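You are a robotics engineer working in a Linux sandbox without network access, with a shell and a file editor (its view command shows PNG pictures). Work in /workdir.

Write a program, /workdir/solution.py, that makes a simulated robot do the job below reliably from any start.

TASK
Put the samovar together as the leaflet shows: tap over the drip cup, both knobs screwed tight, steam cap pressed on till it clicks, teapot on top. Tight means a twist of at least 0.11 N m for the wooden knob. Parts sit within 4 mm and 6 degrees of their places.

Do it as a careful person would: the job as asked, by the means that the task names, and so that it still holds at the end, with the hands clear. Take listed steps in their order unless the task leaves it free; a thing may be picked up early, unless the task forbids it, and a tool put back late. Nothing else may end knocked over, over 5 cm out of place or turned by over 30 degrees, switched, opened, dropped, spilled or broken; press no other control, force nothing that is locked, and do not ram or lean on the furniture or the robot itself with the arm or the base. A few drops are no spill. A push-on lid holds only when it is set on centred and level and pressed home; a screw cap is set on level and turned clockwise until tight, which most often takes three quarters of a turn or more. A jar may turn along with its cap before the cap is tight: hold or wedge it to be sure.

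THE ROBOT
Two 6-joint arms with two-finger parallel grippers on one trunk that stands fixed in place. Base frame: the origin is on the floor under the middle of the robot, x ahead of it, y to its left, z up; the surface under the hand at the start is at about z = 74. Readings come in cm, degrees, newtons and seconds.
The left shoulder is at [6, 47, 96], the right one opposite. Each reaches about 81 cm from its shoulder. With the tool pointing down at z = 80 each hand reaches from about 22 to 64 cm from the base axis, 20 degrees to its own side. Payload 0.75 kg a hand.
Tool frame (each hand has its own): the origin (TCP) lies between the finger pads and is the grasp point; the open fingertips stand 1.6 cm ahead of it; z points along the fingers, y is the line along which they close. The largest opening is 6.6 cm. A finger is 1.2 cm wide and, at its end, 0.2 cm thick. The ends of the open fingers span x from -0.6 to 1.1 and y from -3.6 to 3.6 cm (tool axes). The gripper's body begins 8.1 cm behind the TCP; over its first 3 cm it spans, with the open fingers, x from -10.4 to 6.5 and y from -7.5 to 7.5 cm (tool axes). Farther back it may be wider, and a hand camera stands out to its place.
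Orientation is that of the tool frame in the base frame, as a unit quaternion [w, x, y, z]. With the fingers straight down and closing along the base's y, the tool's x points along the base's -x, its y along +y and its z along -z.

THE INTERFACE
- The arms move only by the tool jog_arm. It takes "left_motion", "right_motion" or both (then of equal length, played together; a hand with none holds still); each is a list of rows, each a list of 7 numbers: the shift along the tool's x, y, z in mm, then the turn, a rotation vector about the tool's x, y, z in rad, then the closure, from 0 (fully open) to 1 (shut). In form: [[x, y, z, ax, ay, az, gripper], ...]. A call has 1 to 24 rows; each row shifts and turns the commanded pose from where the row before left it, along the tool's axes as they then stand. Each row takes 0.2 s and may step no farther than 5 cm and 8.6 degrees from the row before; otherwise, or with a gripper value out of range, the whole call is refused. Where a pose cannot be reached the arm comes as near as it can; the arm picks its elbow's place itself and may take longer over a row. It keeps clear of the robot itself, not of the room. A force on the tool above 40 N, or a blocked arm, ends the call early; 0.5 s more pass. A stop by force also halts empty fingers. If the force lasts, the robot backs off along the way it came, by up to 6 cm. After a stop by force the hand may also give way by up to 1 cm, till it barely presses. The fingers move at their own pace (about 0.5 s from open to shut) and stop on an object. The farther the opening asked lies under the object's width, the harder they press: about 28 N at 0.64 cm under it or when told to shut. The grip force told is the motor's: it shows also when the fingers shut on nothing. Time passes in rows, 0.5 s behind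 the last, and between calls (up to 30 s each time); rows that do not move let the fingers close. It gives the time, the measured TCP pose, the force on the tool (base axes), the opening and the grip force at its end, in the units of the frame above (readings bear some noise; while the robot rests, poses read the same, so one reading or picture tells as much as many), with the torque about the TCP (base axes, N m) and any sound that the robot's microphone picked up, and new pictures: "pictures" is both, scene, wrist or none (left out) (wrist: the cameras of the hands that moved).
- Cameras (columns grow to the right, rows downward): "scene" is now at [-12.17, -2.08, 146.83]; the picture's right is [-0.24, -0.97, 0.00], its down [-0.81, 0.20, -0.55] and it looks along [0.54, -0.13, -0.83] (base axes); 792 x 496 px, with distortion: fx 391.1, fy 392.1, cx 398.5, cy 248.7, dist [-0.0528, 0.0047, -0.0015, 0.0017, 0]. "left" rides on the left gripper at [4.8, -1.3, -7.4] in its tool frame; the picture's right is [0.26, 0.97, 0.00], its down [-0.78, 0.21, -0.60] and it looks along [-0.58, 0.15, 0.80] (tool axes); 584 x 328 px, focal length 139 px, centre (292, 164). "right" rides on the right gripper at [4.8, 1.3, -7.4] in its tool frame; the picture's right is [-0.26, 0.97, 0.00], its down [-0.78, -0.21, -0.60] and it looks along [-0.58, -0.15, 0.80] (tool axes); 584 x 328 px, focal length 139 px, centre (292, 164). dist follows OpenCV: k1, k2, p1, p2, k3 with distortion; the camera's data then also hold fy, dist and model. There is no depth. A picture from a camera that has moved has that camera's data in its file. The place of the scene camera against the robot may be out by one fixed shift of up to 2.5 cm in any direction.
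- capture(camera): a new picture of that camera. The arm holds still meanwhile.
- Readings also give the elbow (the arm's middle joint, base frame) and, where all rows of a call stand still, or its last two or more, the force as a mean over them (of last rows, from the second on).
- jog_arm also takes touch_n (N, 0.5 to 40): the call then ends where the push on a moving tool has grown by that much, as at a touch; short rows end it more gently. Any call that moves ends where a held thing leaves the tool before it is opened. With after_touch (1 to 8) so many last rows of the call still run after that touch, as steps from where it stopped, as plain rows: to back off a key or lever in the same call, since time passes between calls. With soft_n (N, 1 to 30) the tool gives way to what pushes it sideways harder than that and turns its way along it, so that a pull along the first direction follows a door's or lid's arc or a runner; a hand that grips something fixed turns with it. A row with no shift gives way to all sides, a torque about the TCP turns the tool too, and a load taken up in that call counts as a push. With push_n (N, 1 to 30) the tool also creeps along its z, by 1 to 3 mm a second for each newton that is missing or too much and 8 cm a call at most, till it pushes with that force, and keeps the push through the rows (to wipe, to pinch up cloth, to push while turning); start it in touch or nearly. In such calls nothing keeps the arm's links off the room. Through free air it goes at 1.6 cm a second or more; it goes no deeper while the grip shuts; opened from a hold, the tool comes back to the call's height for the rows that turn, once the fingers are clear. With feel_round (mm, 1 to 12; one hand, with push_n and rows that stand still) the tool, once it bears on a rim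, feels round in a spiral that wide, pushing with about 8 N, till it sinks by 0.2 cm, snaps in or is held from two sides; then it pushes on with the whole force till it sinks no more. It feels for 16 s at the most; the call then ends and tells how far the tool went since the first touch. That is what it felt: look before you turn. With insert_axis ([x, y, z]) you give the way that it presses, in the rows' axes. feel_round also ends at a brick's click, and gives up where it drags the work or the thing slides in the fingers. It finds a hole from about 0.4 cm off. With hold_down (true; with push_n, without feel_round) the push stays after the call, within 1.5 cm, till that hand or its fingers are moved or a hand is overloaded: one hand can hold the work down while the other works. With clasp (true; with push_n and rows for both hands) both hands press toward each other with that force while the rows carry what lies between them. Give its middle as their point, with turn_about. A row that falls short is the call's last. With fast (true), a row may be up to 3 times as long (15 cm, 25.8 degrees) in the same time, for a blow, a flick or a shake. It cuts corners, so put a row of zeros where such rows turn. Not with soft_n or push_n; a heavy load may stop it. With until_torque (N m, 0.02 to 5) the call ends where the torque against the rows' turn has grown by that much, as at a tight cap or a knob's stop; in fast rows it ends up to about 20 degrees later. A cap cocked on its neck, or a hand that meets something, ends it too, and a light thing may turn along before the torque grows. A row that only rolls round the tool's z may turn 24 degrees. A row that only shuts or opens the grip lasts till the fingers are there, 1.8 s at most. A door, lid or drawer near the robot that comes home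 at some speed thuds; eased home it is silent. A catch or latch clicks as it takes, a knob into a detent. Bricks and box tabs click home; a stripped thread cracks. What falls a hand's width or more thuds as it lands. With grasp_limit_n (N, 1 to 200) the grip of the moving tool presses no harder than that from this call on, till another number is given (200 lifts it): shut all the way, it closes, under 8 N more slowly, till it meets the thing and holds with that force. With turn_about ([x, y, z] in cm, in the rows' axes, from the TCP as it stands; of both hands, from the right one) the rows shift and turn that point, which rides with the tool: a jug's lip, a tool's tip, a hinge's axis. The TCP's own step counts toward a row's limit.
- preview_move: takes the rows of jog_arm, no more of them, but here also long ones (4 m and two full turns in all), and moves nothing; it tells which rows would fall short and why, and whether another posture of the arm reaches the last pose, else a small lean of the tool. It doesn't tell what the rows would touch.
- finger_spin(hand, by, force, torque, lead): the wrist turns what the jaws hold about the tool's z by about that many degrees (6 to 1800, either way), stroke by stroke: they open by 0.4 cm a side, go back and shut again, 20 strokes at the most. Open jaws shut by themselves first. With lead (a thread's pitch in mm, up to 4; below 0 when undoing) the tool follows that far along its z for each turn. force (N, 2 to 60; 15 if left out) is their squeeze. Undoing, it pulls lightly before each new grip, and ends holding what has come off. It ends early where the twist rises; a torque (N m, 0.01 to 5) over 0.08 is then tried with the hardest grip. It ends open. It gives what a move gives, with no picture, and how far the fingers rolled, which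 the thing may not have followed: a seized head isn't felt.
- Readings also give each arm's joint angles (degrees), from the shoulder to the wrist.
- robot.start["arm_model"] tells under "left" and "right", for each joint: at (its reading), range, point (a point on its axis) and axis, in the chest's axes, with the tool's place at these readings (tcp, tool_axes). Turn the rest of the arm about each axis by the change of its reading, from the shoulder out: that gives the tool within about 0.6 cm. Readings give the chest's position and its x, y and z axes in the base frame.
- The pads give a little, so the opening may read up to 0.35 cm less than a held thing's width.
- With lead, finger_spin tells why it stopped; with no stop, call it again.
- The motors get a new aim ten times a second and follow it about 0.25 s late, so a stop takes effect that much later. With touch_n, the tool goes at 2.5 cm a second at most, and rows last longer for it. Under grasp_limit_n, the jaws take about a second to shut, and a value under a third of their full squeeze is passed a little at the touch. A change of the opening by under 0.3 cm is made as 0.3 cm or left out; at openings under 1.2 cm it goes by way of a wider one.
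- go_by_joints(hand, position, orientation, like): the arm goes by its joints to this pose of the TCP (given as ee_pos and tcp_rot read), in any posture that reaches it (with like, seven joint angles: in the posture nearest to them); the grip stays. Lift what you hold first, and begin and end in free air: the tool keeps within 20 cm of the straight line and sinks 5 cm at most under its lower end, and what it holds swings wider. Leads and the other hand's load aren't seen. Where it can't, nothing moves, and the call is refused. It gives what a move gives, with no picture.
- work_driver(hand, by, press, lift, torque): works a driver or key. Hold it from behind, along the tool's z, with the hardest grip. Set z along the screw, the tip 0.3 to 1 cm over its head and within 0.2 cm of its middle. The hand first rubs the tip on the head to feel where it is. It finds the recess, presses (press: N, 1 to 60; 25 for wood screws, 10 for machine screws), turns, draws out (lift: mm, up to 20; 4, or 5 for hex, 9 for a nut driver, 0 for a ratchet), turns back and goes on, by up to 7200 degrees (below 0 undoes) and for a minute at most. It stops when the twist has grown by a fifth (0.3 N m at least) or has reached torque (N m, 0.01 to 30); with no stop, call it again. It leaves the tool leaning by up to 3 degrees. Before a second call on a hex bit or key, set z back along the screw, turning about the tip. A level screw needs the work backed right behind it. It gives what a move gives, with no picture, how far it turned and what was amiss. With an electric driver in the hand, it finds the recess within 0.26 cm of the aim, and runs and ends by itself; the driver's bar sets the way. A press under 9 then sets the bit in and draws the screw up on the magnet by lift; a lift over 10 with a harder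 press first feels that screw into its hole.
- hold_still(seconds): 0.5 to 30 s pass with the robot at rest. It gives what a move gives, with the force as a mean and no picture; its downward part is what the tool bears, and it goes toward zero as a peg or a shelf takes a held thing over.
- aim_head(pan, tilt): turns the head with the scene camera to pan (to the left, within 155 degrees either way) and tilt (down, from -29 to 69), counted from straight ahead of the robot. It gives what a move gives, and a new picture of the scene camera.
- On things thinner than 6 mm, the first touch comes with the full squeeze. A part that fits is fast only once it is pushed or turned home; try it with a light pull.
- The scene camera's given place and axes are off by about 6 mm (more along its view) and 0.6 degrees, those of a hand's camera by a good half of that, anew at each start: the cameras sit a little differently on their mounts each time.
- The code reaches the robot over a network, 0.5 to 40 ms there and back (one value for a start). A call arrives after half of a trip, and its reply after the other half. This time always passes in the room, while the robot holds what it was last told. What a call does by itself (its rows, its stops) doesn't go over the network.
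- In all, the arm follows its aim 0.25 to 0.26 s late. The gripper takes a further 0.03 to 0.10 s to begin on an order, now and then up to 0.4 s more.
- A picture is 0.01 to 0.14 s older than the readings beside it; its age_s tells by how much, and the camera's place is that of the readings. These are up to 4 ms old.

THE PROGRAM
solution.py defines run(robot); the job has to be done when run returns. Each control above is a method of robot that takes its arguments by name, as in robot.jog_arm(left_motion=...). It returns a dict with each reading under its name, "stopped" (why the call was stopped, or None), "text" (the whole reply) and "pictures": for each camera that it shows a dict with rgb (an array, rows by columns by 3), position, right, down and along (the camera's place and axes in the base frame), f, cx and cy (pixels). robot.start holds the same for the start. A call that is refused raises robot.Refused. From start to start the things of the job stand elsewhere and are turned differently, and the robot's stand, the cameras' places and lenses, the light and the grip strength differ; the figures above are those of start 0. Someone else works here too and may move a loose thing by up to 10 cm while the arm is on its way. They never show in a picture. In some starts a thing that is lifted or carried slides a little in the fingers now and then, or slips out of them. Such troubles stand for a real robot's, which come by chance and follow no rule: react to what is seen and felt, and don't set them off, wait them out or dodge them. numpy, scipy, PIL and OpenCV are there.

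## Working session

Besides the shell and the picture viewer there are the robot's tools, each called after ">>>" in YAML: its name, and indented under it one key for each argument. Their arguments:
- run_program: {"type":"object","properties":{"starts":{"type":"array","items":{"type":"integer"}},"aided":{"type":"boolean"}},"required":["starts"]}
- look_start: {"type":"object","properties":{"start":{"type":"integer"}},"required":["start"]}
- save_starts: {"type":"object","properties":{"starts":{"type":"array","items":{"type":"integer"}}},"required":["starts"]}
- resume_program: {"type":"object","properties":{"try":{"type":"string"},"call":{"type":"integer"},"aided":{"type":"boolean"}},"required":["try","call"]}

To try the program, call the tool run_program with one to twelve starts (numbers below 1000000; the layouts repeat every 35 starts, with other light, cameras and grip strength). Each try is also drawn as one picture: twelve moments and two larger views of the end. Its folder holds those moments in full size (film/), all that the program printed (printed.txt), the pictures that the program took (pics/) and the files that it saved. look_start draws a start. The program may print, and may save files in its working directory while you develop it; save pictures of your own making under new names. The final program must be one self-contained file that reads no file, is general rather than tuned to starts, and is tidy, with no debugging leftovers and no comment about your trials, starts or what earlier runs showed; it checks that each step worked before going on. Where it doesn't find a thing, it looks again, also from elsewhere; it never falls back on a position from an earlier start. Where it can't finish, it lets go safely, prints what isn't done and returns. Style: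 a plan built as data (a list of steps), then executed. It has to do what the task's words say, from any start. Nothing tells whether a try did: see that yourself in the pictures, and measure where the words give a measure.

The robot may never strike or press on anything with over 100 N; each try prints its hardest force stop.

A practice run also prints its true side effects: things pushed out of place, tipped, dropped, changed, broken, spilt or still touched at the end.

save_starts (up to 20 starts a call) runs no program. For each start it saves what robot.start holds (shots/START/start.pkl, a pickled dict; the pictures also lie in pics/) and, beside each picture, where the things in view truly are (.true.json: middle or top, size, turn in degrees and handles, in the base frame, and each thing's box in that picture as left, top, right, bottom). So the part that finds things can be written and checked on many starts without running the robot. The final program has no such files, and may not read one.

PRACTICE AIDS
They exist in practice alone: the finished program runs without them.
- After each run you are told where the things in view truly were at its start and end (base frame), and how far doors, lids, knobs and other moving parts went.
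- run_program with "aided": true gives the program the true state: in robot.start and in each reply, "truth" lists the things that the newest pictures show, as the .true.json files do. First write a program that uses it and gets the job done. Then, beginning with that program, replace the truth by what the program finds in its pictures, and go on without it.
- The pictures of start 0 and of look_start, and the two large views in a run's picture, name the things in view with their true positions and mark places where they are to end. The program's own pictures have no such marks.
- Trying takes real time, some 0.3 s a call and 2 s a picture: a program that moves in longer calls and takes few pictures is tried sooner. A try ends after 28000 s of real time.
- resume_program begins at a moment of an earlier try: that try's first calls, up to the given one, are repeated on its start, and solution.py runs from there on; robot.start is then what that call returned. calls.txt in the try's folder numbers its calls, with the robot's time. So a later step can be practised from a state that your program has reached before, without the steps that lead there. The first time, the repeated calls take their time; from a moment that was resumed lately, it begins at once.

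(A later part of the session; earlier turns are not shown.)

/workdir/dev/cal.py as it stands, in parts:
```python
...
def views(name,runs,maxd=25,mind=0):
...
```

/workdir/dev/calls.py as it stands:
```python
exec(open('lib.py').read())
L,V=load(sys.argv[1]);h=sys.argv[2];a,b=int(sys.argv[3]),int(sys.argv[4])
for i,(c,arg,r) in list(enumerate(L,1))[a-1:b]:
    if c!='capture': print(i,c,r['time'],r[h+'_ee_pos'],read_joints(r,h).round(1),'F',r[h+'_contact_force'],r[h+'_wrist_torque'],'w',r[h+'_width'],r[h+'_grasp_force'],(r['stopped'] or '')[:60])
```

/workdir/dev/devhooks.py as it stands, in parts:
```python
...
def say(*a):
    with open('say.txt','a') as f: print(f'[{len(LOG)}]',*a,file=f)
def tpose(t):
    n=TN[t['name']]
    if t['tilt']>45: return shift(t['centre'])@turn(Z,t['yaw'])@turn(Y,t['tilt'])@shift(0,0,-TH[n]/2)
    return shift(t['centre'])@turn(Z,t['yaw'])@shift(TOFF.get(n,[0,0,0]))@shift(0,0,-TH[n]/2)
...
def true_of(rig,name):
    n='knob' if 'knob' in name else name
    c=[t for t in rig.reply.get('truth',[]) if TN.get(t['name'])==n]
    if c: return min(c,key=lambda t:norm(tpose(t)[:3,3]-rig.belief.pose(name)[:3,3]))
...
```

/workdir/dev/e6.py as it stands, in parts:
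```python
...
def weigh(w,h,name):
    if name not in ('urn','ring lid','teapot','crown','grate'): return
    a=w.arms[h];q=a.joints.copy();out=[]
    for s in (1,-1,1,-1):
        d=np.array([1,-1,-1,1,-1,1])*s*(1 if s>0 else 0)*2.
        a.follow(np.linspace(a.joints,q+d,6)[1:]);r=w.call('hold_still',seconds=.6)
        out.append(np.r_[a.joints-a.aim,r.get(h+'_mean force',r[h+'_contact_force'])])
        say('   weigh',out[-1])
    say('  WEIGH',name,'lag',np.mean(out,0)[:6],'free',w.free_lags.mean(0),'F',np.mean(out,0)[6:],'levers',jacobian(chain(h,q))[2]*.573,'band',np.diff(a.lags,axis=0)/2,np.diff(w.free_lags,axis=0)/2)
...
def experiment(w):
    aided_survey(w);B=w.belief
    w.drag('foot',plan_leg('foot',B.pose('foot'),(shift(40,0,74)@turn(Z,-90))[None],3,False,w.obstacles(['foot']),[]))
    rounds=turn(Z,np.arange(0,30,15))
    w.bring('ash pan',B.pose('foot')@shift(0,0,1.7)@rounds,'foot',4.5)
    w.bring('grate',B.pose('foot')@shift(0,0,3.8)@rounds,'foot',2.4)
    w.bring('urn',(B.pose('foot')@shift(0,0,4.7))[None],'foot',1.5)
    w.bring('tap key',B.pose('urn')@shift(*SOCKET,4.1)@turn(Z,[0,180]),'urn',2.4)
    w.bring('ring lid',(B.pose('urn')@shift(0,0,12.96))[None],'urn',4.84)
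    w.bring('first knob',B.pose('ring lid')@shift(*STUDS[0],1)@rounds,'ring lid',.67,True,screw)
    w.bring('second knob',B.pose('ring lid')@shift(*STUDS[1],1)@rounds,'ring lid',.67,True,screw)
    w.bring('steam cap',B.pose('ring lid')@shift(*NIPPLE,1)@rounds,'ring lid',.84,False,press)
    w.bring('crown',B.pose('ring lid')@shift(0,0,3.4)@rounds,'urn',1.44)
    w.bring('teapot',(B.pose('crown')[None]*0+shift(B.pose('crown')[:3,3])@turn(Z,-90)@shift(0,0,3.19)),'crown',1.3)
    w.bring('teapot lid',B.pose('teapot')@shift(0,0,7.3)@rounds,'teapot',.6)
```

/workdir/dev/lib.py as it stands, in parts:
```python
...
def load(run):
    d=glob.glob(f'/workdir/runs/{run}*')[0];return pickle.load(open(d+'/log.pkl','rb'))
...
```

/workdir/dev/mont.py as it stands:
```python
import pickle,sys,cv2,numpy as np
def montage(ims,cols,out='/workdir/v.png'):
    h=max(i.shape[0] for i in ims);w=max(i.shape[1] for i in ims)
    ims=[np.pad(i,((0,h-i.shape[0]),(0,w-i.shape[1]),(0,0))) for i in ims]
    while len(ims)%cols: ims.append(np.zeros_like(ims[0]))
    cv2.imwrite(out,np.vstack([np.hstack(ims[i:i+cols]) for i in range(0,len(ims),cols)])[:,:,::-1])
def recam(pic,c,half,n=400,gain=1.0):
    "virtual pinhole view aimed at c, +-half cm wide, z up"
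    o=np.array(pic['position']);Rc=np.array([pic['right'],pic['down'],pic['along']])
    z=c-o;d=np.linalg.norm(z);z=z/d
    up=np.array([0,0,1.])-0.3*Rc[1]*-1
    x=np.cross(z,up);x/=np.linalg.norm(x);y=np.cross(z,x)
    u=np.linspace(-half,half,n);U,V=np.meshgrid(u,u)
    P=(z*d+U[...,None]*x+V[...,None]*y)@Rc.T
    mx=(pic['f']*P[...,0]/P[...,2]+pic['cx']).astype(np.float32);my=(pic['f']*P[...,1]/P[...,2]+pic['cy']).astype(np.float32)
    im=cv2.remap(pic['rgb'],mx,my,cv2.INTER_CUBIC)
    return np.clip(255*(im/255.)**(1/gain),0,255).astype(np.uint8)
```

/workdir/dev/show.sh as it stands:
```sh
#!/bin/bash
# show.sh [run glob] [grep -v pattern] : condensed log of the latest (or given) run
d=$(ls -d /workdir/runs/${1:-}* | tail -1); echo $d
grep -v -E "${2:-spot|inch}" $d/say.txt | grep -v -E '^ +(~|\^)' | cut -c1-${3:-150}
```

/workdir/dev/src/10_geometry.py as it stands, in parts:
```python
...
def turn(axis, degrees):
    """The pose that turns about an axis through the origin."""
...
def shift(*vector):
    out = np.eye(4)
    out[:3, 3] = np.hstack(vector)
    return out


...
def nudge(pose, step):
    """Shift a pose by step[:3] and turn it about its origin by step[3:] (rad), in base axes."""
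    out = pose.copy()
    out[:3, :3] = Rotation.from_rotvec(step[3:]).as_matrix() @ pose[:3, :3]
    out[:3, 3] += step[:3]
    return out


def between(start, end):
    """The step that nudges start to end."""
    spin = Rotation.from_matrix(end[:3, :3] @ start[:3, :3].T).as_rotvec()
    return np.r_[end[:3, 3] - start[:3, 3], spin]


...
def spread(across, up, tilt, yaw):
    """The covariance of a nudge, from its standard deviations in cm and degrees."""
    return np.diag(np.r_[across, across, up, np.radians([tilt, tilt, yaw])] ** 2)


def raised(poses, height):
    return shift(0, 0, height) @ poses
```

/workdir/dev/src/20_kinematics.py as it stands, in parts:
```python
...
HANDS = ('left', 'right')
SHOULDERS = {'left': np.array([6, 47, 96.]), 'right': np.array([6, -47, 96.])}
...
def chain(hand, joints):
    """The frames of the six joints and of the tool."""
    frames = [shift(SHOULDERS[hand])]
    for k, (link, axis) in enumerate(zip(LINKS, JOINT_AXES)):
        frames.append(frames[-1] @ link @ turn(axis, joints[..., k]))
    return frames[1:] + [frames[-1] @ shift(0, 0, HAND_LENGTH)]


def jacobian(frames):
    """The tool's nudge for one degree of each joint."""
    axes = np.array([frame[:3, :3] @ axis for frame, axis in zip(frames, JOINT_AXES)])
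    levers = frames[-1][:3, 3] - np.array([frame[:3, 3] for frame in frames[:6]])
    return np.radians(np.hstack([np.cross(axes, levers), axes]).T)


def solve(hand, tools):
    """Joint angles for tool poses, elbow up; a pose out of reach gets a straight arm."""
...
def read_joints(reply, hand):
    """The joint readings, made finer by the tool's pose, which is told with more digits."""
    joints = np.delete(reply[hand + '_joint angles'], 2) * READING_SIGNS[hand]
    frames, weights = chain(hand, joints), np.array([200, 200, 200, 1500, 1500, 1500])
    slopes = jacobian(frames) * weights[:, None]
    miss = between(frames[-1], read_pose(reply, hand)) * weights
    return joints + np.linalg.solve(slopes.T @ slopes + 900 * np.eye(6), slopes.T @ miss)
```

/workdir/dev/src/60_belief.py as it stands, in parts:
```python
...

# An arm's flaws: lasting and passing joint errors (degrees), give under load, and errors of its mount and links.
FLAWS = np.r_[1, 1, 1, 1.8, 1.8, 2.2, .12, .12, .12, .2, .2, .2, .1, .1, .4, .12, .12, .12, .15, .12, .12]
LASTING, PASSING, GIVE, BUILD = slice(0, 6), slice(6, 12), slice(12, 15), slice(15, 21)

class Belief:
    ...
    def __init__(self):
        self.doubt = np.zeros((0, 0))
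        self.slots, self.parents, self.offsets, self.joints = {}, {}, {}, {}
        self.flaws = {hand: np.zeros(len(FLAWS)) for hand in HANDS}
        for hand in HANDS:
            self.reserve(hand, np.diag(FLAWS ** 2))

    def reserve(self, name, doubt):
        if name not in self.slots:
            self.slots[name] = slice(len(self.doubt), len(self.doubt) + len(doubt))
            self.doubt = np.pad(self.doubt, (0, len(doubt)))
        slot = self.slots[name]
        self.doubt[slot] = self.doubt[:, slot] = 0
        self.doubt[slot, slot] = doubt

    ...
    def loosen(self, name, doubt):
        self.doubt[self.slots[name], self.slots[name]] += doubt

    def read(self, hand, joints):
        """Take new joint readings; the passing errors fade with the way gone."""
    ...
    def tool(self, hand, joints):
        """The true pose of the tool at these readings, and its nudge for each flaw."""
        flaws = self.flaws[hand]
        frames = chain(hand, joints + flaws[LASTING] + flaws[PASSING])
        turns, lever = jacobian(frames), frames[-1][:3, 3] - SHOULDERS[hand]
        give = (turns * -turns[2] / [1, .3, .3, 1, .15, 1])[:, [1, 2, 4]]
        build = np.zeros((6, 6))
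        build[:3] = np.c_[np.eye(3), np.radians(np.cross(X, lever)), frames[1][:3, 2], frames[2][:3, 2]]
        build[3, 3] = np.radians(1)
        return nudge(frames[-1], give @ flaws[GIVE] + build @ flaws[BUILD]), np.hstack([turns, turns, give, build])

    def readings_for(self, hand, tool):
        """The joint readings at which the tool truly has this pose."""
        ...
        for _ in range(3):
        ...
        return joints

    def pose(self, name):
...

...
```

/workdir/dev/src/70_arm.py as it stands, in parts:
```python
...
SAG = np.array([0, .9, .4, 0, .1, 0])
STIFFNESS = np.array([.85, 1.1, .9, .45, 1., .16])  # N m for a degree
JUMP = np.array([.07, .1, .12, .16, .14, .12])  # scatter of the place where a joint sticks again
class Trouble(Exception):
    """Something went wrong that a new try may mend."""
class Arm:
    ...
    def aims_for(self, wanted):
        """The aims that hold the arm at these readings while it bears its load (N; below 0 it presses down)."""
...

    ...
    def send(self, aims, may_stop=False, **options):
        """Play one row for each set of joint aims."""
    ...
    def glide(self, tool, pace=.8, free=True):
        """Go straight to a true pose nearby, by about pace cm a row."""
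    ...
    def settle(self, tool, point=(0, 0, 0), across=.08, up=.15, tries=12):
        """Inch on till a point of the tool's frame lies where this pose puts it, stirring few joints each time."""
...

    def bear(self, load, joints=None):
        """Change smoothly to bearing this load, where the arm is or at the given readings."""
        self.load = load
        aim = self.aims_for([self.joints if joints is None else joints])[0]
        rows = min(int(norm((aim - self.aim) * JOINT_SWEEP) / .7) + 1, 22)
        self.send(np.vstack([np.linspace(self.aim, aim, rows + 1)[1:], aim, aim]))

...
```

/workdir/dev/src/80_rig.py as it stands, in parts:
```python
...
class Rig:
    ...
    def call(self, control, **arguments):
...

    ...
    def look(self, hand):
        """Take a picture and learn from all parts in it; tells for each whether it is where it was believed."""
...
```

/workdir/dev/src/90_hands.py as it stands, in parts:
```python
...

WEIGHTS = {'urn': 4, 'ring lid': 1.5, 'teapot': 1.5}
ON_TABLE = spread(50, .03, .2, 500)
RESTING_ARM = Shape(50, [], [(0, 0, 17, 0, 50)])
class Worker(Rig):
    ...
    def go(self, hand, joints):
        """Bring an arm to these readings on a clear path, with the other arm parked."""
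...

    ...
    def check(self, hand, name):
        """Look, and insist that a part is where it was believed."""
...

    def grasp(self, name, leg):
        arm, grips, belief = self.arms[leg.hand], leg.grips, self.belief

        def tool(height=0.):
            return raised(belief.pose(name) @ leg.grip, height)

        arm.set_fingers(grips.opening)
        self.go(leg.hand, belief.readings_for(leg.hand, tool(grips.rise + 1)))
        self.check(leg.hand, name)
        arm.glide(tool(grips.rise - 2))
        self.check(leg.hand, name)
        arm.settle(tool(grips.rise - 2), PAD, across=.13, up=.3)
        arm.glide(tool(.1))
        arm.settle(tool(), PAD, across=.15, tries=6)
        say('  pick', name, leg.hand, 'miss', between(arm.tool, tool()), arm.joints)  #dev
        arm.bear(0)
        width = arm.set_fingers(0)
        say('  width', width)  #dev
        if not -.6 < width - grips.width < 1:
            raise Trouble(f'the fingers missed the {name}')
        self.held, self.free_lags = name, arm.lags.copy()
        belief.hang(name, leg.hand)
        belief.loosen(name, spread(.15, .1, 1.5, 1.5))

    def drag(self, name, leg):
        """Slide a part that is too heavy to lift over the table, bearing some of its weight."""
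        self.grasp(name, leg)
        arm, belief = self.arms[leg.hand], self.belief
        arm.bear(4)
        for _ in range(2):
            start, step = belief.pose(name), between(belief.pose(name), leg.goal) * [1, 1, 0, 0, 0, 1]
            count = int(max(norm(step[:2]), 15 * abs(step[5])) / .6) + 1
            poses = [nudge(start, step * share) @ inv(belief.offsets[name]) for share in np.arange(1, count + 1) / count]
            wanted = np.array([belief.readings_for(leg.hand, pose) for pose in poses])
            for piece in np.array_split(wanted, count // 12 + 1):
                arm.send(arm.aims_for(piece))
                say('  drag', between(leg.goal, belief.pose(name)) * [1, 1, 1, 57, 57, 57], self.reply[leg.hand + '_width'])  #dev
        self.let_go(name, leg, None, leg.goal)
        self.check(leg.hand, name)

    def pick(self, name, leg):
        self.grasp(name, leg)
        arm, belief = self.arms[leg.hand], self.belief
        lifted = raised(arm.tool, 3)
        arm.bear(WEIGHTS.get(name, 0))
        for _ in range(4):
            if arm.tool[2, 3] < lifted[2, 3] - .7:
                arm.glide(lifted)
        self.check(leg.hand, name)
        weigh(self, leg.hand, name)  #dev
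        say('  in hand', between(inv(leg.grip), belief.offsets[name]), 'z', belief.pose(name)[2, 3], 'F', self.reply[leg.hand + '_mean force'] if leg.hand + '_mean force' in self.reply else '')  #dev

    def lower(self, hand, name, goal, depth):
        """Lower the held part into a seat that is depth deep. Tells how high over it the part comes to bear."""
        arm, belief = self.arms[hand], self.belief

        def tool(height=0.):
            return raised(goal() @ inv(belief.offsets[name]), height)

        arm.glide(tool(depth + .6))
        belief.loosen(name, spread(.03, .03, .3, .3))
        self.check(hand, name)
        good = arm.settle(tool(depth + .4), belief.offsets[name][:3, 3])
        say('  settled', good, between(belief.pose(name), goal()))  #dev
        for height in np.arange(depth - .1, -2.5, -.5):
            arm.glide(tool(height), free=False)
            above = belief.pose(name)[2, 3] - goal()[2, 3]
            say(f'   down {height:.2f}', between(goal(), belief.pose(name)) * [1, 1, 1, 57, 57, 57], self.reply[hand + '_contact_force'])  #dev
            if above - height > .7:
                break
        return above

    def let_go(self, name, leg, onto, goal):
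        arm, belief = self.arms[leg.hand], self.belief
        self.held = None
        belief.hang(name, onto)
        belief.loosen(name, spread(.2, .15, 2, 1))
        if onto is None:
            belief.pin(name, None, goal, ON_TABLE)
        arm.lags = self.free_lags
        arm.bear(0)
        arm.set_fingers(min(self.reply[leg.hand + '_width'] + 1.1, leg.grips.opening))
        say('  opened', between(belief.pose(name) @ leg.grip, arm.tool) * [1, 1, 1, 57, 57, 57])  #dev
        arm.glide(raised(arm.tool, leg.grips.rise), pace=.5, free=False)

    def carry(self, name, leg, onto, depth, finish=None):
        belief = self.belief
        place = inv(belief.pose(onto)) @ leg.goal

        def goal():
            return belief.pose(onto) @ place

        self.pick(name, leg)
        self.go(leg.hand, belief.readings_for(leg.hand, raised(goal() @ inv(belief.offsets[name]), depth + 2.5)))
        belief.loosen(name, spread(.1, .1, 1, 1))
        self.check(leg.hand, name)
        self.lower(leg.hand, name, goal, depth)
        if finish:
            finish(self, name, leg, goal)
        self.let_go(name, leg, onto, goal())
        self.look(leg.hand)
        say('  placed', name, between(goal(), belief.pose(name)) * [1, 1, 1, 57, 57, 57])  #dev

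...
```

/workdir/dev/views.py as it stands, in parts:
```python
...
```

```bash
cd /workdir/dev
python3 - <<'E'
p='src/70_arm.py';s=open(p).read()
s=s.replace("np.array([.85, 1.1, .9, .45, 1., .16])","np.array([.8, 5, 4, 1.4, 1., .18])")
s=s.replace('''    def bear(self''','''    def dip(self, drop, resistance=6.):
        """Sink by the shoulder alone, which strays least. False: the hand met resistance (N) before that."""
        start, aim = self.tool[2, 3], self.aims_for([self.joints])[0]
        aim[1] += np.diff(self.lags[:, 1])[0] / 2 - .1
        degrees = -1 / jacobian(chain(self.hand, self.joints))[2, 1]
        asked, forces, behind = 0., [], []
        while start - self.tool[2, 3] < drop:
            asked += .2
            aims = np.array([aim + np.eye(6)[1] * asked * degrees] * 3)
            forces.append(self.send(aims)[self.hand + '_mean force'][2])
            behind.append(asked - start + self.tool[2, 3])
            say(f'      dip {asked:.1f} {start - self.tool[2, 3]:.2f} F {forces[-1]}')  #dev
            if len(forces) > 2 and forces[-1] - np.median(forces[:-2]) > resistance and behind[-1] > behind[-3] + .2 or behind[-1] > 1.6:
                return False
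        return True

    def bear(self''')
open(p,'w').write(s)
p='src/60_belief.py';s=open(p).read()
s=s.replace('''# An arm's flaws: lasting and passing joint errors (degrees), give under load, and errors of its mount and links.
FLAWS = np.r_[1, 1, 1, 1.8, 1.8, 2.2, .12, .12, .12, .2, .2, .2, .1, .1, .4, .12, .12, .12, .15, .12, .12]
LASTING, PASSING, GIVE, BUILD = slice(0, 6), slice(6, 12), slice(12, 15), slice(15, 21)''','''# An arm's flaws: lasting and passing joint errors (degrees), give under its own weight and
# under a newton of load, and errors of its mount and links.
FLAWS = np.r_[1, 1, 1, 1.8, 1.8, 2.2, .12, .12, .12, .2, .2, .2, .1, .1, .4, .015, .02, .08, .12, .12, .12, .15, .12, .12]
LASTING, PASSING, GIVE, BUILD = slice(0, 6), slice(6, 12), slice(12, 18), slice(18, 24)''')
s=s.replace('''        for hand in HANDS:
            self.reserve(hand''','''        self.loads = dict.fromkeys(HANDS, 0.)
        for hand in HANDS:
            self.reserve(hand''')
s=s.replace('''[:, [1, 2, 4]]
''','''[:, [1, 2, 4]]
        give = np.hstack([give, give * self.loads[hand]])
''')
open(p,'w').write(s)
p='src/90_hands.py';s=open(p).read()
a=s.index("    def lower(");b=s.index("    def let_go")
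s=s[:a]+'''    def lower(self, hand, name, goal, depth):
        """Lower the held part into a seat that is depth deep, trying round about where it lands on the rim."""
        arm, belief = self.arms[hand], self.belief

        def tool(height=0., aside=(0, 0)):
            return shift(aside, height) @ goal() @ inv(belief.offsets[name])

        def above():
            return belief.pose(name)[2, 3] - goal()[2, 3]

        for count, aside in enumerate(POKES * .27):
            if count % 3 == 0:
                arm.glide(tool(depth + 1))
                belief.loosen(name, spread(.03, .03, .3, .3))
                self.look(hand)
            hover = arm.before_dip(tool(depth, aside), .45)
            arm.glide(hover)
            good = arm.settle(hover, belief.offsets[name][:3, 3], across=.07, up=.2)
            arm.dip(above() - max(depth - .5, -.5))
            say('  poke', aside, good, between(goal(), belief.pose(name)) * [1, 1, 1, 57, 57, 57], true_gap(self, name))  #dev
            if above() < max(depth - .35, .3):
                break
        else:
            raise Trouble(f'the {name} does not go in')
        while above() > .9:
            height = max(above() - .7, .6)
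            arm.glide(tool(height, aside), free=False)
            say(f'   down {height:.2f}', between(goal(), belief.pose(name)) * [1, 1, 1, 57, 57, 57], self.reply[hand + '_contact_force'])  #dev
            if above() > height + .45:
                break
        if depth > .5:
            arm.dip(above() + 1.5)
        say('  down', between(goal(), belief.pose(name)) * [1, 1, 1, 57, 57, 57], true_gap(self, name))  #dev

'''+s[b:]
s=s.replace("ON_TABLE =","POKES = np.array([(0, 0)] * 2 + [turn(Z, angle)[:2, 0] * reach for reach, angles in ((1, (0, 180, 60, 240, 120, 300)), (1.8, range(30, 390, 60)))\n                                 for angle in angles])\nON_TABLE =")
s=s.replace("{'urn': 4, 'ring lid': 1.5, 'teapot': 1.5}","{'urn': 6, 'ring lid': 1.5, 'teapot': 1.5}")
s=s.replace('''        arm.bear(WEIGHTS.get(name, 0))
''','''        belief.loads[leg.hand] = WEIGHTS.get(name, 0)
        arm.bear(WEIGHTS.get(name, 0))
''')
s=s.replace('''        self.check(leg.hand, name)
        weigh(''','''        self.look(leg.hand)
        weigh(''')
s=s.replace('''        arm.lags = self.free_lags
''','''        arm.lags, belief.loads[leg.hand] = self.free_lags, 0
''')
s=s.replace('''        self.pick(name, leg)
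        self.go(''','''        if name in WEIGHTS and onto:
            self.go(leg.hand, belief.readings_for(leg.hand, raised(goal() @ leg.grip, depth + 1)))
            self.look(leg.hand)
        self.pick(name, leg)
        self.go(''')
s=s.replace('''        self.check(leg.hand, name)
        self.lower(''','''        self.look(leg.hand)
        self.lower(''')
s=s.replace("arm.bear(4)","arm.bear(5)")
open(p,'w').write(s)
p='src/70_arm.py';s=open(p).read()
s=s.replace('''    def dip(self''','''    def before_dip(self, tool, height):
        """The pose about so high over this one from which a dip leads to it."""
        slopes = jacobian(chain(self.hand, solve(self.hand, tool)))[:, 1]
        return nudge(tool, slopes * height / slopes[2])

    def dip(self''')
open(p,'w').write(s)
E
cat >> devhooks.py <<'E'
def true_gap(w,name):
    t=true_of(w,name)
    if not t: return ''
    return f"TRUE z {t['foot_top_z']} c {t['centre']} tilt {t['tilt']} yaw {t['yaw']} belief-err {w.belief.pose(name)[:3,3]-tpose(t)[:3,3]}"
E
sed -i "s/shift(0,0,1.7)@rounds,'foot',4.5/shift(0,0,2.2)@rounds,'foot',4/; s/shift(0,0,3.8)@rounds,'foot',2.4/shift(0,0,4.4)@rounds,'foot',1.8/; s/('urn','ring lid','teapot','crown','grate')/('ring lid','teapot','crown')/" e6.py; ./build.sh aided.py e6.py
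```

```text
(no output)
```

>>> run_program:
  starts: [2]
  aided: true

```text
start 2: the program ran to its end; ended at 218 s after 148 calls; force stops 0; side effects: sam urn is still touched; picture: runs/017_start2/film.png
truly, at the start (base frame, cm): samovar foot middle [49.6, -2.6, 77.1], turned -88.0 degrees; ash pan middle [32.8, -11.9, 75.0], turned 178.0 degrees; iron grate middle [36.8, -23.7, 75.4], turned -104.0 degrees; samovar urn middle [50.0, 19.9, 82.9], turned -12.0 degrees; ring lid middle [50.8, -21.4, 75.7], turned -88.0 degrees; samovar crown middle [54.7, -38.9, 76.2], turned -33.0 degrees; small teapot middle [33.4, -41.8, 77.9], turned -105.0 degrees; small teapot lid middle [25.4, -24.1, 75.6], turned 157.0 degrees; tap key middle [29.8, 22.7, 77.1], turned 121.0 degrees; wooden knob middle [22.4, -5.9, 75.2], turned -169.0 degrees; wooden knob middle [30.1, 10.4, 75.2], turned 43.0 degrees; steam cap middle [24.3, -13.5, 75.0], turned 35.0 degrees; key block middle [30.0, 31.0, 75.1], turned -90.0 degrees
truly, at the end (base frame, cm): samovar foot middle [36.8, -0.7, 77.1], turned -94.0 degrees; iron grate middle [42.8, -1.0, 79.8], turned -79.0 degrees; samovar urn middle [38.9, -0.5, 89.1], turned -95.0 degrees; ring lid middle [50.8, -21.4, 75.7], turned -88.0 degrees; samovar crown middle [54.7, -38.9, 76.2], turned -33.0 degrees; small teapot middle [33.4, -41.8, 77.9], turned -105.0 degrees; small teapot lid middle [25.4, -24.1, 75.6], turned 157.0 degrees; tap key middle [29.8, 22.7, 77.1], turned 121.0 degrees; wooden knob middle [22.4, -5.9, 75.2], turned -169.0 degrees; wooden knob middle [30.1, 10.4, 75.2], turned 43.0 degrees; steam cap middle [24.3, -13.5, 75.0], turned 35.0 degrees; key block middle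 [30.0, 31.0, 75.1], turned -90.0 degrees
ERR Trouble('the left arm was stopped: stopped in row 2 (left hand): the arm was blocked; the commanded pose is now the measured one')
```

```bash
cd /workdir/dev; ./show.sh 017 'inch|spot|weigh' 200
```

```text
/workdir/runs/017_start2
[11]   pick foot right miss [-0.04  0.05 -0.05  0.   -0.    0.  ] [  42.92   54.98   57.3   -19.27   42.51 -144.5 ]
[13]   width 1.29
[15]   drag [12.6  -3.    0.01  0.66 -0.28 -1.13] 1.29
[16]   drag [ 8.06 -2.69  0.02  1.14 -0.09 -3.11] 1.29
[17]   drag [ 2.93 -1.61 -0.01  1.1  -0.03 -4.01] 1.29
[18]   drag [ 2.22 -1.07  0.05  1.82 -0.04 -2.98] 1.29
[20]   opened [-0.23  0.27  0.02  2.28  0.01 -0.37]
[22] LEG ash pan right cost 1.9 True [ 32.8 -11.9  74. ] -> [42.67 -1.21 76.19] grip z [-0.12  0.07 -0.99]
[33]   pick ash pan right miss [ 0.11 -0.04  0.02 -0.   -0.    0.  ] [ 56.08  36.29  97.33 -10.83  47.23  94.2 ]
[35]   width 1.07
[38]   in hand [-0.15 -0.01  0.03 -0.   -0.01 -0.  ] z 76.8924970606005 F 
[48]       dip 0.2 0.07 F -0.04
[49]       dip 0.4 0.19 F 0.29
[50]       dip 0.6 0.39 F -0.16
[51]       dip 0.8 0.69 F 0.08
[52]       dip 1.0 0.69 F 0.46
[53]       dip 1.2 1.07 F 0.08
[53]   poke [0. 0.] True [-0.14  0.03  3.37 -0.2   0.31 -0.2 ] TRUE z [79.5, 81.5] c [42.6, -1.0, 80.5] tilt 0 yaw -95.0 belief-err [ 0.03 -0.15  0.06]
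[54]    down 2.67 [-0.11  0.15  2.64  0.18  0.18  0.11] [0.1, 0.6, -0.2]
[55]    down 1.94 [-0.12  0.19  1.93  0.1   0.2   0.18] [0.4, 0.9, 0.2]
[56]    down 1.23 [-0.09  0.2   1.26  0.11  0.19  0.16] [0.5, 0.4, 0.5]
[57]    down 0.60 [-0.08  0.22  0.7   0.16  0.16  0.11] [1.3, 0.8, 1.1]
[58]       dip 0.2 0.28 F -0.02
[59]       dip 0.4 0.36 F 0.12
[60]       dip 0.6 0.36 F 0.72
[61]       dip 0.8 0.41 F 0.37
[62]       dip 1.0 0.61 F 3.42
[63]       dip 1.2 0.61 F 4.59
[64]       dip 1.4 0.62 F 6.79
[64]   down [-0.12  0.21  0.08  0.2   0.48 -0.05] TRUE z [76.2, 78.2] c [42.6, -0.9, 77.2] tilt 0 yaw -94.0 belief-err [ 0.05 -0.06  0.07]
[66]   opened [-0.05 -0.05 -0.01 -0.28  0.13 -0.44]
[68]   placed ash pan [-0.16  0.19  0.07  0.14  0.56 -0.03]
[68] LEG grate right cost 1.1 True [ 36.8 -23.7  74. ] -> [42.78 -1.18 78.4 ] grip z [ 0.    0.17 -0.98]
[78]   pick grate right miss [0.03 0.05 0.05 0.   0.   0.01] [  41.9    26.65  116.72  -16.1    32.91 -112.19]
[80]   width 1.11
[83]   in hand [-0.02 -0.03 -0.06  0.01 -0.   -0.01] z 76.91404794979287 F 
[95]       dip 0.2 0.01 F -0.66
[96]       dip 0.4 0.08 F -0.19
[97]       dip 0.6 0.27 F -0.49
[98]       dip 0.8 0.45 F -0.49
[99]       dip 1.0 0.65 F -0.66
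[100]       dip 1.2 0.97 F -1.12
[100]   poke [0. 0.] True [ 0.05  0.05  1.19 -0.09 -0.09 -0.12] TRUE z [79.5, 82.4] c [42.7, -1.1, 80.9] tilt 1 yaw -79.0 belief-err [ 0.12 -0.06  0.08]
[101]    down 0.60 [ 0.1   0.13  0.78  0.35 -0.41  0.12] [-0.5, -0.1, 0.4]
[102]       dip 0.2 0.03 F -0.54
[103]       dip 0.4 0.11 F 0.32
[104]       dip 0.6 0.20 F 1.27
[105]       dip 0.8 0.68 F -0.58
[106]       dip 1.0 0.68 F 0.86
[107]       dip 1.2 0.66 F 1.37
[108]       dip 1.4 0.67 F 3.5
[109]       dip 1.6 0.71 F 5.17
[110]       dip 1.8 0.71 F 5.88
[111]       dip 2.0 0.71 F 8.93
[111]   down [ 0.11  0.14  0.07  0.02 -0.24  0.13] TRUE z [78.4, 81.2] c [42.8, -1.0, 79.8] tilt 0 yaw -79.0 belief-err [ 0.07 -0.07  0.05]
[113]   opened [ 0.   -0.05 -0.   -0.14 -0.56 -0.45]
[115]   placed grate [ 0.1   0.16  0.06  0.05 -0.29  0.15]
[115] LEG urn left cost 0.5 True [50.96 23.55 74.01] -> [42.78 -1.21 78.69] grip z [ 0.24  0.24 -0.94]
[126]   pick urn left miss [-0.03 -0.15 -0.02 -0.   -0.   -0.  ] [-35.4   27.84  82.48  22.5   62.7  -74.58]
[128]   width 4.81
[131]   in hand [ 0.02  0.09  0.01 -0.01 -0.01 -0.01] z 76.72484031682754 F 
[148] STOPPED jog_arm stopped in row 2 (left hand): the arm was blocked; the commanded pose is now the measured one
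[148] Traceback (most recent call last):
  File "solution.py", line 1280, in run
    try: experiment(w)
  File "solution.py", line 1313, in experiment
    w.bring('urn',(B.pose('foot')@shift(0,0,4.7))[None],'foot',1.5)
  File "solution.py", line 1213, in bring
    return self.carry(name, leg, onto, depth, finish)
  File "solution.py", line 1184, in carry
    self.lower(leg.hand, name, goal, depth)
  File "solution.py", line 1140, in lower
    good = arm.settle(hover, belief.offsets[name][:3, 3], across=.07, up=.2)
  File "solution.py", line 800, in settle
    self.follow(self.joints[None] + change, moving)
  File "solution.py", line 756, in follow
    self.send(np.vstack([aims, aims[-1]]))
  File "solution.py", line 747, in send
    raise Trouble(f"the {self.hand} arm was stopped: {reply['stopped']}")
<run_path>.Trouble: the left arm was stopped: stopped in row 2 (left hand): the arm was blocked; the commanded pose is now the measured one
```

```bash
cd /workdir/dev; ./show.sh 017 'weigh' 200 | grep -E '^\[(13[0-9]|14[0-9])\]' | grep -v Traceb; python3 calls.py 017 left 128 148
```

```text
[131]     spot urn         ok  d23 sh0.61 n147/149 sur0.3 [0.04 0.09 0.03] [ 0.7 -0.2  0.8] true-fit [-0.26 -0.35 -0.04] yaw -1 tilt 0
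[131]   in hand [ 0.02  0.09  0.01 -0.01 -0.01 -0.01] z 76.72484031682754 F 
[135]     spot urn         ok  d23 sh0.55 n146/145 sur0.1 [ 0.02 -0.04  0.01] [-0.1 -0.1 -0.4] true-fit [-0.34  0.19 -0.03] yaw -1 tilt 1
[135]     spot teapot      ok  d54 sh0.56 n141/153 sur0.6 [-0.09  0.08  0.35] [-0.1  0.3  0.2] true-fit [-0.17 -0.29 -0.37] yaw -1 tilt 0
[137]     spot urn         ok  d23 sh0.54 n148/147 sur0.0 [-0.    0.01  0.  ] [ 0. -0.  0.] true-fit [-0.44  0.25  0.15] yaw -1 tilt 1
[137]     spot teapot      ok  d53 sh0.62 n113/109 sur1.2 [-0.    0.34  0.01] [ 0.4  0.2 -0.2] true-fit [-0.26 -0.56 -0.03] yaw -0 tilt 0
[139]       inch [ 0.1   0.    0.56 -0.44 -0.32 -0.05] want [ 0.07 -0.63  0.18  0.    0.    0.1 ] got [ 0.04 -0.14  0.5  -0.08 -0.2  -0.  ]
[140]       inch [ 0.19 -0.11  0.71 -0.52 -0.48 -0.09] want [ 0.07 -0.69  0.    0.    0.    0.15] got [ 0.08 -0.04 -0.49  0.    0.39  0.22]
[141]       inch [ 0.06 -0.12  0.4  -0.46 -0.34  0.03] want [ 0.   -0.42  0.    0.    0.   -0.14] got [ 0.03  0.   -0.   -0.04 -0.19 -0.15]
[142]       inch [-0.01 -0.03  0.38 -0.25 -0.29 -0.14] want [ 0.   -0.46  0.18  0.    0.    0.  ] got [-0.02 -0.    0.43  0.01 -0.39 -0.07]
[143]       inch [ 0.02 -0.03  0.61 -0.28 -0.33 -0.19] want [ 0.   -0.71  0.25  0.    0.    0.1 ] got [-0.   -0.    0.    0.1   0.01 -0.01]
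[144]       inch [-0.02 -0.07  0.61 -0.35 -0.26 -0.19] want [-0.06 -0.7   0.24  0.    0.    0.11] got [ 0.02  0.    0.01 -0.19 -0.01  0.53]
[145]       inch [ 0.02 -0.05  0.61 -0.35 -0.28  0.29] want [ 0.   -0.71  0.24  0.    0.   -0.21] got [ 0.   -0.01  0.06 -0.01 -0.01 -0.33]
[146]       inch [ 0.06 -0.05  0.65 -0.31 -0.39 -0.02] want [ 0.   -0.71  0.19  0.    0.    0.11] got [ 0.02  0.01  0.07  0.02  0.   -0.01]
[147]       inch [ 0.07 -0.11  0.7  -0.38 -0.43 -0.05] want [ 0.   -0.58  0.    0.    0.    0.  ] got [-0.03 -0.02 -0.15 -0.01  0.31 -0.01]
[148] STOPPED jog_arm stopped in row 2 (left hand): the arm was blocked; the commanded pose is now the measured one
128 jog_arm 195.1 [50.98, 23.26, 90.79] [-35.5  27.8  82.5  22.5  62.4 -74.1] F [-0.3, 0.2, 0.0] [0.22, 0.09, -0.01] w 4.81 29.9 
129 jog_arm 196.3 [50.99, 23.25, 90.81] [-35.5  27.9  82.4  22.5  62.5 -74.1] F [-1.8, 1.4, -5.2] [0.09, -0.04, -0.03] w 4.81 30.7 
130 jog_arm 197.8 [51.09, 23.21, 93.48] [-35.5  26.5  79.3  21.8  66.8 -72.1] F [1.9, -0.7, -8.8] [0.0, -0.1, -0.05] w 4.81 29.7 
132 jog_arm 199.6 [51.15, 23.18, 97.41] [-35.5  24.9  74.2  20.9  73.  -69.5] F [0.2, -0.7, -8.2] [0.03, -0.08, -0.03] w 4.81 30.2 
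133 jog_arm 204.6 [40.27, 1.87, 103.41] [-53.7  29.5  54.8   2.6  75.6  -1.5] F [-2.8, 4.4, -9.2] [-0.06, -0.08, 0.0] w 4.81 29.9 
134 jog_arm 206.3 [42.74, -1.22, 99.25] [-53.4  40.4  43.9   2.3  75.8  -1.2] F [-3.9, 5.1, -7.8] [0.12, -0.02, -0.01] w 4.81 30.1 
136 jog_arm 207.8 [42.73, -1.48, 97.86] [-53.6  40.4  46.5   2.4  73.   -1.4] F [3.8, -6.7, -5.7] [0.03, 0.02, -0.02] w 4.81 29.6 
138 jog_arm 208.9 [42.69, -1.43, 96.94] [-53.6  40.4  48.2   2.4  71.6  -1.7] F [5.4, -7.9, -5.4] [0.07, 0.04, 0.03] w 4.81 30.4 
139 jog_arm 209.8 [42.65, -1.34, 96.79] [-53.5  40.3  48.7   2.3  71.4  -1.7] F [6.3, -8.8, -3.1] [0.2, 0.17, 0.02] w 4.81 30.2 
140 jog_arm 210.8 [42.74, -1.31, 97.1] [-53.5  40.2  48.2   2.3  71.8  -1.5] F [2.0, -3.3, -8.0] [-0.08, -0.11, 0.0] w 4.81 30.2 
141 jog_arm 211.7 [42.79, -1.35, 97.12] [-53.4  40.2  48.2   2.3  71.6  -1.7] F [5.7, -6.5, -7.5] [-0.02, -0.06, -0.05] w 4.81 29.4 
142 jog_arm 212.7 [42.77, -1.35, 96.89] [-53.5  40.2  48.6   2.3  71.2  -1.7] F [8.4, -11.3, -6.7] [0.06, 0.0, 0.03] w 4.81 30.3 
143 jog_arm 213.6 [42.79, -1.33, 96.89] [-53.5  40.2  48.6   2.4  71.2  -1.7] F [8.2, -11.1, -7.6] [-0.08, -0.09, -0.01] w 4.81 30.2 
144 jog_arm 214.6 [42.76, -1.35, 96.88] [-53.4  40.2  48.6   2.2  71.2  -1.2] F [9.0, -12.7, -6.8] [0.04, -0.16, 0.01] w 4.81 30.1 
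145 jog_arm 215.5 [42.75, -1.34, 96.85] [-53.4  40.2  48.7   2.2  71.2  -1.5] F [11.6, -15.0, -6.5] [0.03, -0.07, -0.02] w 4.81 30.0 
146 jog_arm 216.4 [42.76, -1.31, 96.8] [-53.4  40.2  48.8   2.2  71.2  -1.5] F [11.1, -13.9, -6.1] [-0.14, -0.16, 0.0] w 4.81 30.1 
147 jog_arm 217.4 [42.7, -1.28, 96.88] [-53.4  40.2  48.6   2.2  71.5  -1.6] F [7.6, -10.3, -9.9] [-0.06, -0.15, -0.01] w 4.81 30.0 
148 jog_arm 218.4 [42.73, -1.27, 96.83] [-53.4  40.3  48.6   2.3  71.5  -1.5] F [-0.5, 0.5, -6.3] [-0.09, -0.1, 0.02] w 4.81 29.9 stopped in row 2 (left hand): the arm was blocked; the comma
```

```bash
cd /workdir/dev; cat > k2.py <<'E'
exec(open('lib.py').read())
L,V=load(sys.argv[1]);h=sys.argv[2];a,b=int(sys.argv[3]),int(sys.argv[4]);q0=None
for i,((c,arg,r),(_,_,r2)) in enumerate(zip(L,L[1:]),1):
    if c=='capture' or not a<=i<=b: continue
    q=read_joints(r,h);F=np.r_[r.get(h+'_mean force',r[h+'_contact_force']),np.array(r[h+'_wrist_torque'])*100]
    fr=chain(h,q);t=[t for t in r.get('truth',[]) if t['name']==(sys.argv[5] if len(sys.argv)>5 else '')]
    print(i,q[[1,2,4]].round(1),'dq',(q-q0)[[1,2,4]] if q0 is not None else '','lag',(q-r2['aims'][h])[[1,2,4]],'tau',(np.degrees(jacobian(fr)).T@F/100)[[1,2,4]],'r',norm(fr[-1][:2,3]-SHOULDERS[h][:2]).round(0),t[0]['foot_top_z'] if t else '');q0=q
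E
python3 k2.py 017 left 115 148 'samovar urn'; python3 k2.py 016 left 112 138 'samovar urn'; python3 k2.py 015 right 9 40 'samovar foot'
```

```text
116 [-29.  112.2  97.5] dq  lag [ 0.77 -0.02 -0.15] tau [-0.32 -0.7  -0.26] r 20.0 [74.0, 91.8]
117 [-29.  112.2  97.5] dq [0. 0. 0.] lag [ 0.77 -0.02 -0.15] tau [ 0.04 -0.68 -0.52] r 20.0 [74.0, 91.8]
118 [ 5.5 79.7 85.1] dq [ 34.54 -32.43 -12.38] lag [0.29 0.8  0.28] tau [0.41 0.8  0.39] r 42.0 [74.0, 91.8]
119 [40.  47.7 72.8] dq [ 34.49 -32.04 -12.32] lag [0.38 1.   0.27] tau [0.59 1.23 1.02] r 61.0 [74.0, 91.8]
121 [40.  47.7 72.8] dq [-0.01  0.01  0.01] lag [0.38 1.01 0.27] tau [0.35 0.97 0.87] r 60.0 [74.0, 91.8]
122 [24.7 75.2 72.3] dq [-15.27  27.49  -0.5 ] lag [ 1.92 -0.   -0.01] tau [-0.48 -1.29 -0.89] r 51.0 [74.0, 91.8]
124 [25.6 78.9 68. ] dq [ 0.85  3.75 -4.28] lag [0.24 0.01 0.22] tau [-0.25 -0.26 -0.04] r 51.0 [74.0, 91.8]
126 [27.8 82.5 62.7] dq [ 2.26  3.55 -5.29] lag [0.33 0.12 0.13] tau [-0.32 -0.15  0.1 ] r 51.0 [74.0, 91.8]
127 [27.9 82.5 62.5] dq [ 0.01  0.   -0.21] lag [ 1.1   0.59 -0.19] tau [ 0.02 -0.28 -0.19] r 51.0 [74.0, 91.8]
128 [27.8 82.5 62.4] dq [-0.01 -0.03 -0.05] lag [ 1.1   0.56 -0.23] tau [0.32 0.32 0.23] r 51.0 [74.0, 91.9]
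129 [27.9 82.4 62.5] dq [ 0.01 -0.06  0.03] lag [1.71 1.   0.17] tau [2.31 1.99 0.52] r 51.0 [74.0, 91.9]
130 [26.5 79.3 66.8] dq [-1.34 -3.12  4.31] lag [ 2.97  1.36 -0.12] tau [ 4.32  2.2  -0.28] r 51.0 [76.7, 94.5]
132 [24.9 74.2 73. ] dq [-1.61 -5.08  6.22] lag [ 2.97  1.32 -0.17] tau [4.11 2.49 0.02] r 51.0 [80.6, 98.5]
133 [29.5 54.8 75.6] dq [  4.59 -19.38   2.57] lag [0.89 1.38 0.38] tau [4.73 4.1  1.51] r 57.0 [86.6, 104.7]
134 [40.4 43.9 75.8] dq [ 10.86 -10.93   0.23] lag [0.76 1.84 0.33] tau [4.6  3.96 1.82] r 61.0 [82.5, 100.6]
136 [40.4 46.5 73. ] dq [ 0.07  2.58 -2.86] lag [3.03 0.75 0.38] tau [ 3.64  0.83 -1.01] r 61.0 [81.1, 99.2]
138 [40.4 48.2 71.6] dq [-0.    1.7  -1.39] lag [3.8  0.23 0.7 ] tau [ 3.45  0.34 -1.35] r 61.0 [80.1, 98.3]
139 [40.3 48.7 71.4] dq [-0.14  0.5  -0.2 ] lag [4.05 0.71 0.21] tau [ 2.23 -0.57 -1.56] r 61.0 [80.0, 98.3]
140 [40.2 48.2 71.8] dq [-0.04 -0.49  0.39] lag [4.55 0.67 0.8 ] tau [ 4.77  2.12 -0.31] r 61.0 [80.3, 98.6]
141 [40.2 48.2 71.6] dq [ 0.   -0.   -0.19] lag [4.78 1.16 0.23] tau [ 4.6   1.16 -1.16] r 61.0 [80.3, 98.6]
142 [40.2 48.6 71.2] dq [-0.    0.43 -0.39] lag [5.11 0.87 0.03] tau [ 4.24 -0.04 -2.14] r 61.0 [80.1, 98.3]
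143 [40.2 48.6 71.2] dq [-0.    0.    0.01] lag [5.68 0.54 0.43] tau [ 4.62  0.17 -2.19] r 61.0 [80.1, 98.3]
144 [40.2 48.6 71.2] dq [ 0.    0.01 -0.01] lag [6.17 0.39 0.4 ] tau [ 4.2  -0.39 -2.52] r 61.0 [80.1, 98.3]
145 [40.2 48.7 71.2] dq [-0.01  0.06 -0.01] lag [6.67 0.29 0.41] tau [ 4.09 -1.08 -3.14] r 61.0 [80.0, 98.3]
146 [40.2 48.8 71.2] dq [0.01 0.07 0.  ] lag [7.17 0.22 0.42] tau [ 3.64 -1.21 -3.13] r 61.0 [79.9, 98.3]
147 [40.2 48.6 71.5] dq [-0.02 -0.15  0.31] lag [7.52 0.83 0.73] tau [ 5.98  1.17 -1.88] r 61.0 [80.0, 98.4]
112 [25.3 86.7 56.6] dq  lag [ 0.47 -0.15  0.62] tau [-0.5  -0.28  0.04] r 51.0 [74.0, 91.8]
113 [25.3 87.1 56.3] dq [ 0.    0.34 -0.34] lag [1.14 0.71 0.07] tau [ 0.27 -0.08 -0.12] r 51.0 [74.0, 91.8]
114 [25.3 87.1 56.2] dq [-0.01  0.01 -0.11] lag [ 1.13  0.71 -0.03] tau [ 0.19 -0.   -0.02] r 51.0 [73.9, 91.9]
115 [25.  86.9 55.7] dq [-0.3  -0.17 -0.47] lag [2.67 1.63 0.08] tau [3.7  1.93 0.02] r 51.0 [74.1, 92.6]
116 [22.4 83.3 60.4] dq [-2.62 -3.62  4.65] lag [ 2.77  1.41 -0.01] tau [4.27 2.55 0.1 ] r 51.0 [77.8, 97.0]
118 [20.1 81.1 58.4] dq [-2.27 -2.22 -1.98] lag [2.86 1.62 0.53] tau [4.62 2.86 0.32] r 53.0 [80.5, 102.0]
119 [20.1 81.1 58.4] dq [0. 0. 0.] lag [2.86 1.62 0.53] tau [4.71 2.95 0.36] r 53.0 [80.5, 102.0]
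120 [20.8 83.1 60. ] dq [0.68 2.06 1.62] lag [ 0.59  0.92 -0.22] tau [3.17 2.17 0.3 ] r 51.0 [78.9, 99.1]
121 [20.8 83.1 60. ] dq [0. 0. 0.] lag [ 0.59  0.92 -0.22] tau [2.94 2.12 0.32] r 51.0 [78.9, 99.1]
122 [20.4 81.  58.5] dq [-0.43 -2.13 -1.5 ] lag [2.92 1.39 0.66] tau [4.54 2.78 0.32] r 53.0 [80.3, 101.7]
123 [20.4 81.  58.5] dq [ 0.    0.   -0.04] lag [2.92 1.39 0.62] tau [4.52 2.83 0.41] r 53.0 [80.3, 101.7]
124 [22.1 83.  60.5] dq [1.74 2.04 2.  ] lag [ 0.79  0.61 -0.02] tau [3.2  2.45 0.5 ] r 51.0 [78.1, 97.5]
125 [22.1 83.  60.5] dq [ 0.01 -0.    0.05] lag [0.8  0.61 0.03] tau [2.79 1.96 0.26] r 51.0 [78.1, 97.5]
126 [26.1 53.2 81.3] dq [  3.98 -29.8   20.8 ] lag [0.96 1.55 0.22] tau [4.49 3.96 1.46] r 55.0 [90.4, 108.7]
127 [34.6 54.  71.4] dq [ 8.48  0.77 -9.92] lag [0.79 1.08 0.41] tau [3.64 2.6  0.78] r 59.0 [82.7, 100.8]
129 [34.6 57.6 67.4] dq [-0.03  3.61 -3.98] lag [0.79 0.94 0.39] tau [3.38 1.95 0.29] r 59.0 [81.0, 98.8]
131 [34.9 57.6 67.4] dq [ 0.35 -0.02 -0.05] lag [0.82 1.21 0.08] tau [3.11 2.24 0.63] r 59.0 [80.7, 98.6]
132 [34.9 57.3 68.2] dq [-0.03 -0.25  0.88] lag [1.83 0.98 0.6 ] tau [3.83 2.4  0.45] r 59.0 [80.6, 98.9]
133 [35.1 57.5 67.5] dq [ 0.22  0.14 -0.74] lag [0.9  1.37 0.41] tau [4.53 3.83 1.39] r 59.0 [80.4, 98.5]
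134 [34.8 58.9 65.9] dq [-0.34  1.41 -1.6 ] lag [2.9  1.   0.13] tau [ 3.49  0.75 -0.83] r 59.0 [80.2, 98.0]
135 [34.5 59.4 64.8] dq [-0.21  0.53 -1.11] lag [ 1.6   0.72 -0.09] tau [-1.34 -1.46 -0.58] r 59.0 [80.2, 98.1]
136 [34.4 59.7 63.9] dq [-0.11  0.31 -0.84] lag [ 0.38  0.25 -0.05] tau [-4.55 -2.24 -0.09] r 59.0 [80.0, 98.3]
137 [34.4 59.8 63.6] dq [-0.02  0.04 -0.37] lag [1.12 0.41 0.04] tau [-2.53 -1.83 -0.4 ] r 59.0 [80.0, 98.4]
138 [34.4 60.2 63.4] dq [-0.03  0.4  -0.19] lag [ 1.1   0.81 -0.15] tau [-0.49 -0.64 -0.4 ] r 59.0 [76.1, 100.3]
10 [52.4 57.1 45. ] dq  lag [1.14 0.59 0.35] tau [-0.15 -0.04  0.03] r 65.0 [74.0, 80.2]
11 [54.7 58.2 41.8] dq [ 2.27  1.1  -3.22] lag [0.39 0.52 0.09] tau [-0.2   0.13  0.24] r 65.0 [74.0, 80.2]
12 [54.7 58.2 42. ] dq [-0.   -0.02  0.19] lag [1.1  0.65 0.05] tau [ 0.04  0.07 -0.02] r 64.0 [74.0, 80.2]
13 [54.7 58.2 41.7] dq [ 0.    0.03 -0.3 ] lag [ 1.1   0.68 -0.25] tau [-2.16 -1.21 -0.24] r 65.0 [74.0, 80.2]
14 [54.7 57.8 43. ] dq [-0.02 -0.37  1.33] lag [2.05 0.4  0.15] tau [ 1.83  0.68 -0.16] r 64.0 [74.0, 80.2]
15 [54.6 57.7 43.8] dq [-0.05 -0.13  0.76] lag [ 2.94  0.46 -0.15] tau [ 2.94  0.58 -0.6 ] r 64.0 [74.0, 80.2]
16 [54.5 57.7 44.6] dq [-0.13  0.    0.84] lag [ 3.7   0.75 -0.43] tau [ 3.49  0.02 -1.27] r 64.0 [74.0, 80.2]
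17 [54.4 57.6 45.9] dq [-0.11 -0.13  1.27] lag [ 4.43  0.99 -0.31] tau [ 4.25  0.9  -0.84] r 64.0 [74.0, 80.2]
18 [54.4 57.4 46.8] dq [-0.03 -0.17  0.94] lag [ 5.2   1.28 -0.56] tau [ 3.   -0.85 -1.88] r 63.0 [74.0, 80.2]
19 [54.4 57.  48.3] dq [ 0.04 -0.42  1.46] lag [ 5.98  1.41 -0.34] tau [ 5.21  0.36 -1.71] r 63.0 [74.0, 80.2]
20 [54.4 56.6 49.6] dq [-0.03 -0.38  1.28] lag [ 6.65  1.68 -0.34] tau [ 6.54  1.12 -1.55] r 63.0 [74.0, 80.3]
21 [54.4 55.7 51.2] dq [ 0.01 -0.86  1.57] lag [ 7.3   1.56 -0.09] tau [ 7.59  1.56 -1.6 ] r 63.0 [74.0, 80.7]
22 [54.4 57.5 45.6] dq [-0.05  1.76 -5.54] lag [3.54 0.54 0.57] tau [ 3.99  1.23 -0.42] r 64.0 [74.0, 80.3]
23 [51.9 62.7 43.1] dq [-2.45  5.2  -2.49] lag [3.86 0.29 0.09] tau [ 3.16 -0.43 -1.26] r 63.0 [74.0, 80.2]
24 [49.4 67.5 41.7] dq [-2.48  4.82 -1.43] lag [3.83 0.34 0.26] tau [ 3.43 -0.12 -1.02] r 61.0 [74.0, 80.2]
25 [47.3 71.8 40.4] dq [-2.16  4.28 -1.3 ] lag [3.84 0.38 0.22] tau [ 3.53 -0.12 -1.05] r 60.0 [74.0, 80.2]
26 [45.2 75.8 39.4] dq [-2.09  4.   -0.99] lag [3.71 0.59 0.19] tau [ 3.94  0.22 -0.87] r 59.0 [74.0, 80.3]
27 [43.5 78.9 38.9] dq [-1.65  3.09 -0.49] lag [3.83 0.26 0.4 ] tau [ 4.27  0.29 -0.93] r 58.0 [74.0, 80.3]
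28 [41.8 82.  38.6] dq [-1.73  3.13 -0.32] lag [3.69 0.33 0.52] tau [ 4.43  0.63 -0.7 ] r 57.0 [73.9, 80.5]
29 [40.1 84.6 38.5] dq [-1.67  2.55 -0.13] lag [3.45 0.13 0.62] tau [ 4.96  1.33 -0.31] r 56.0 [74.0, 80.3]
30 [38.7 87.3 38.2] dq [-1.37  2.73 -0.3 ] lag [3.36 0.41 0.34] tau [ 4.68  1.03 -0.47] r 55.0 [74.0, 80.2]
31 [39.2 87.3 35.7] dq [ 0.46 -0.02 -2.47] lag [0.29 0.22 1.05] tau [-1.35  0.97  1.11] r 55.0 [74.0, 80.2]
32 [39.2 87.3 35.7] dq [-0.02  0.02 -0.01] lag [0.27 0.24 1.05] tau [-0.47 -0.18  0.01] r 56.0 [74.0, 80.2]
```

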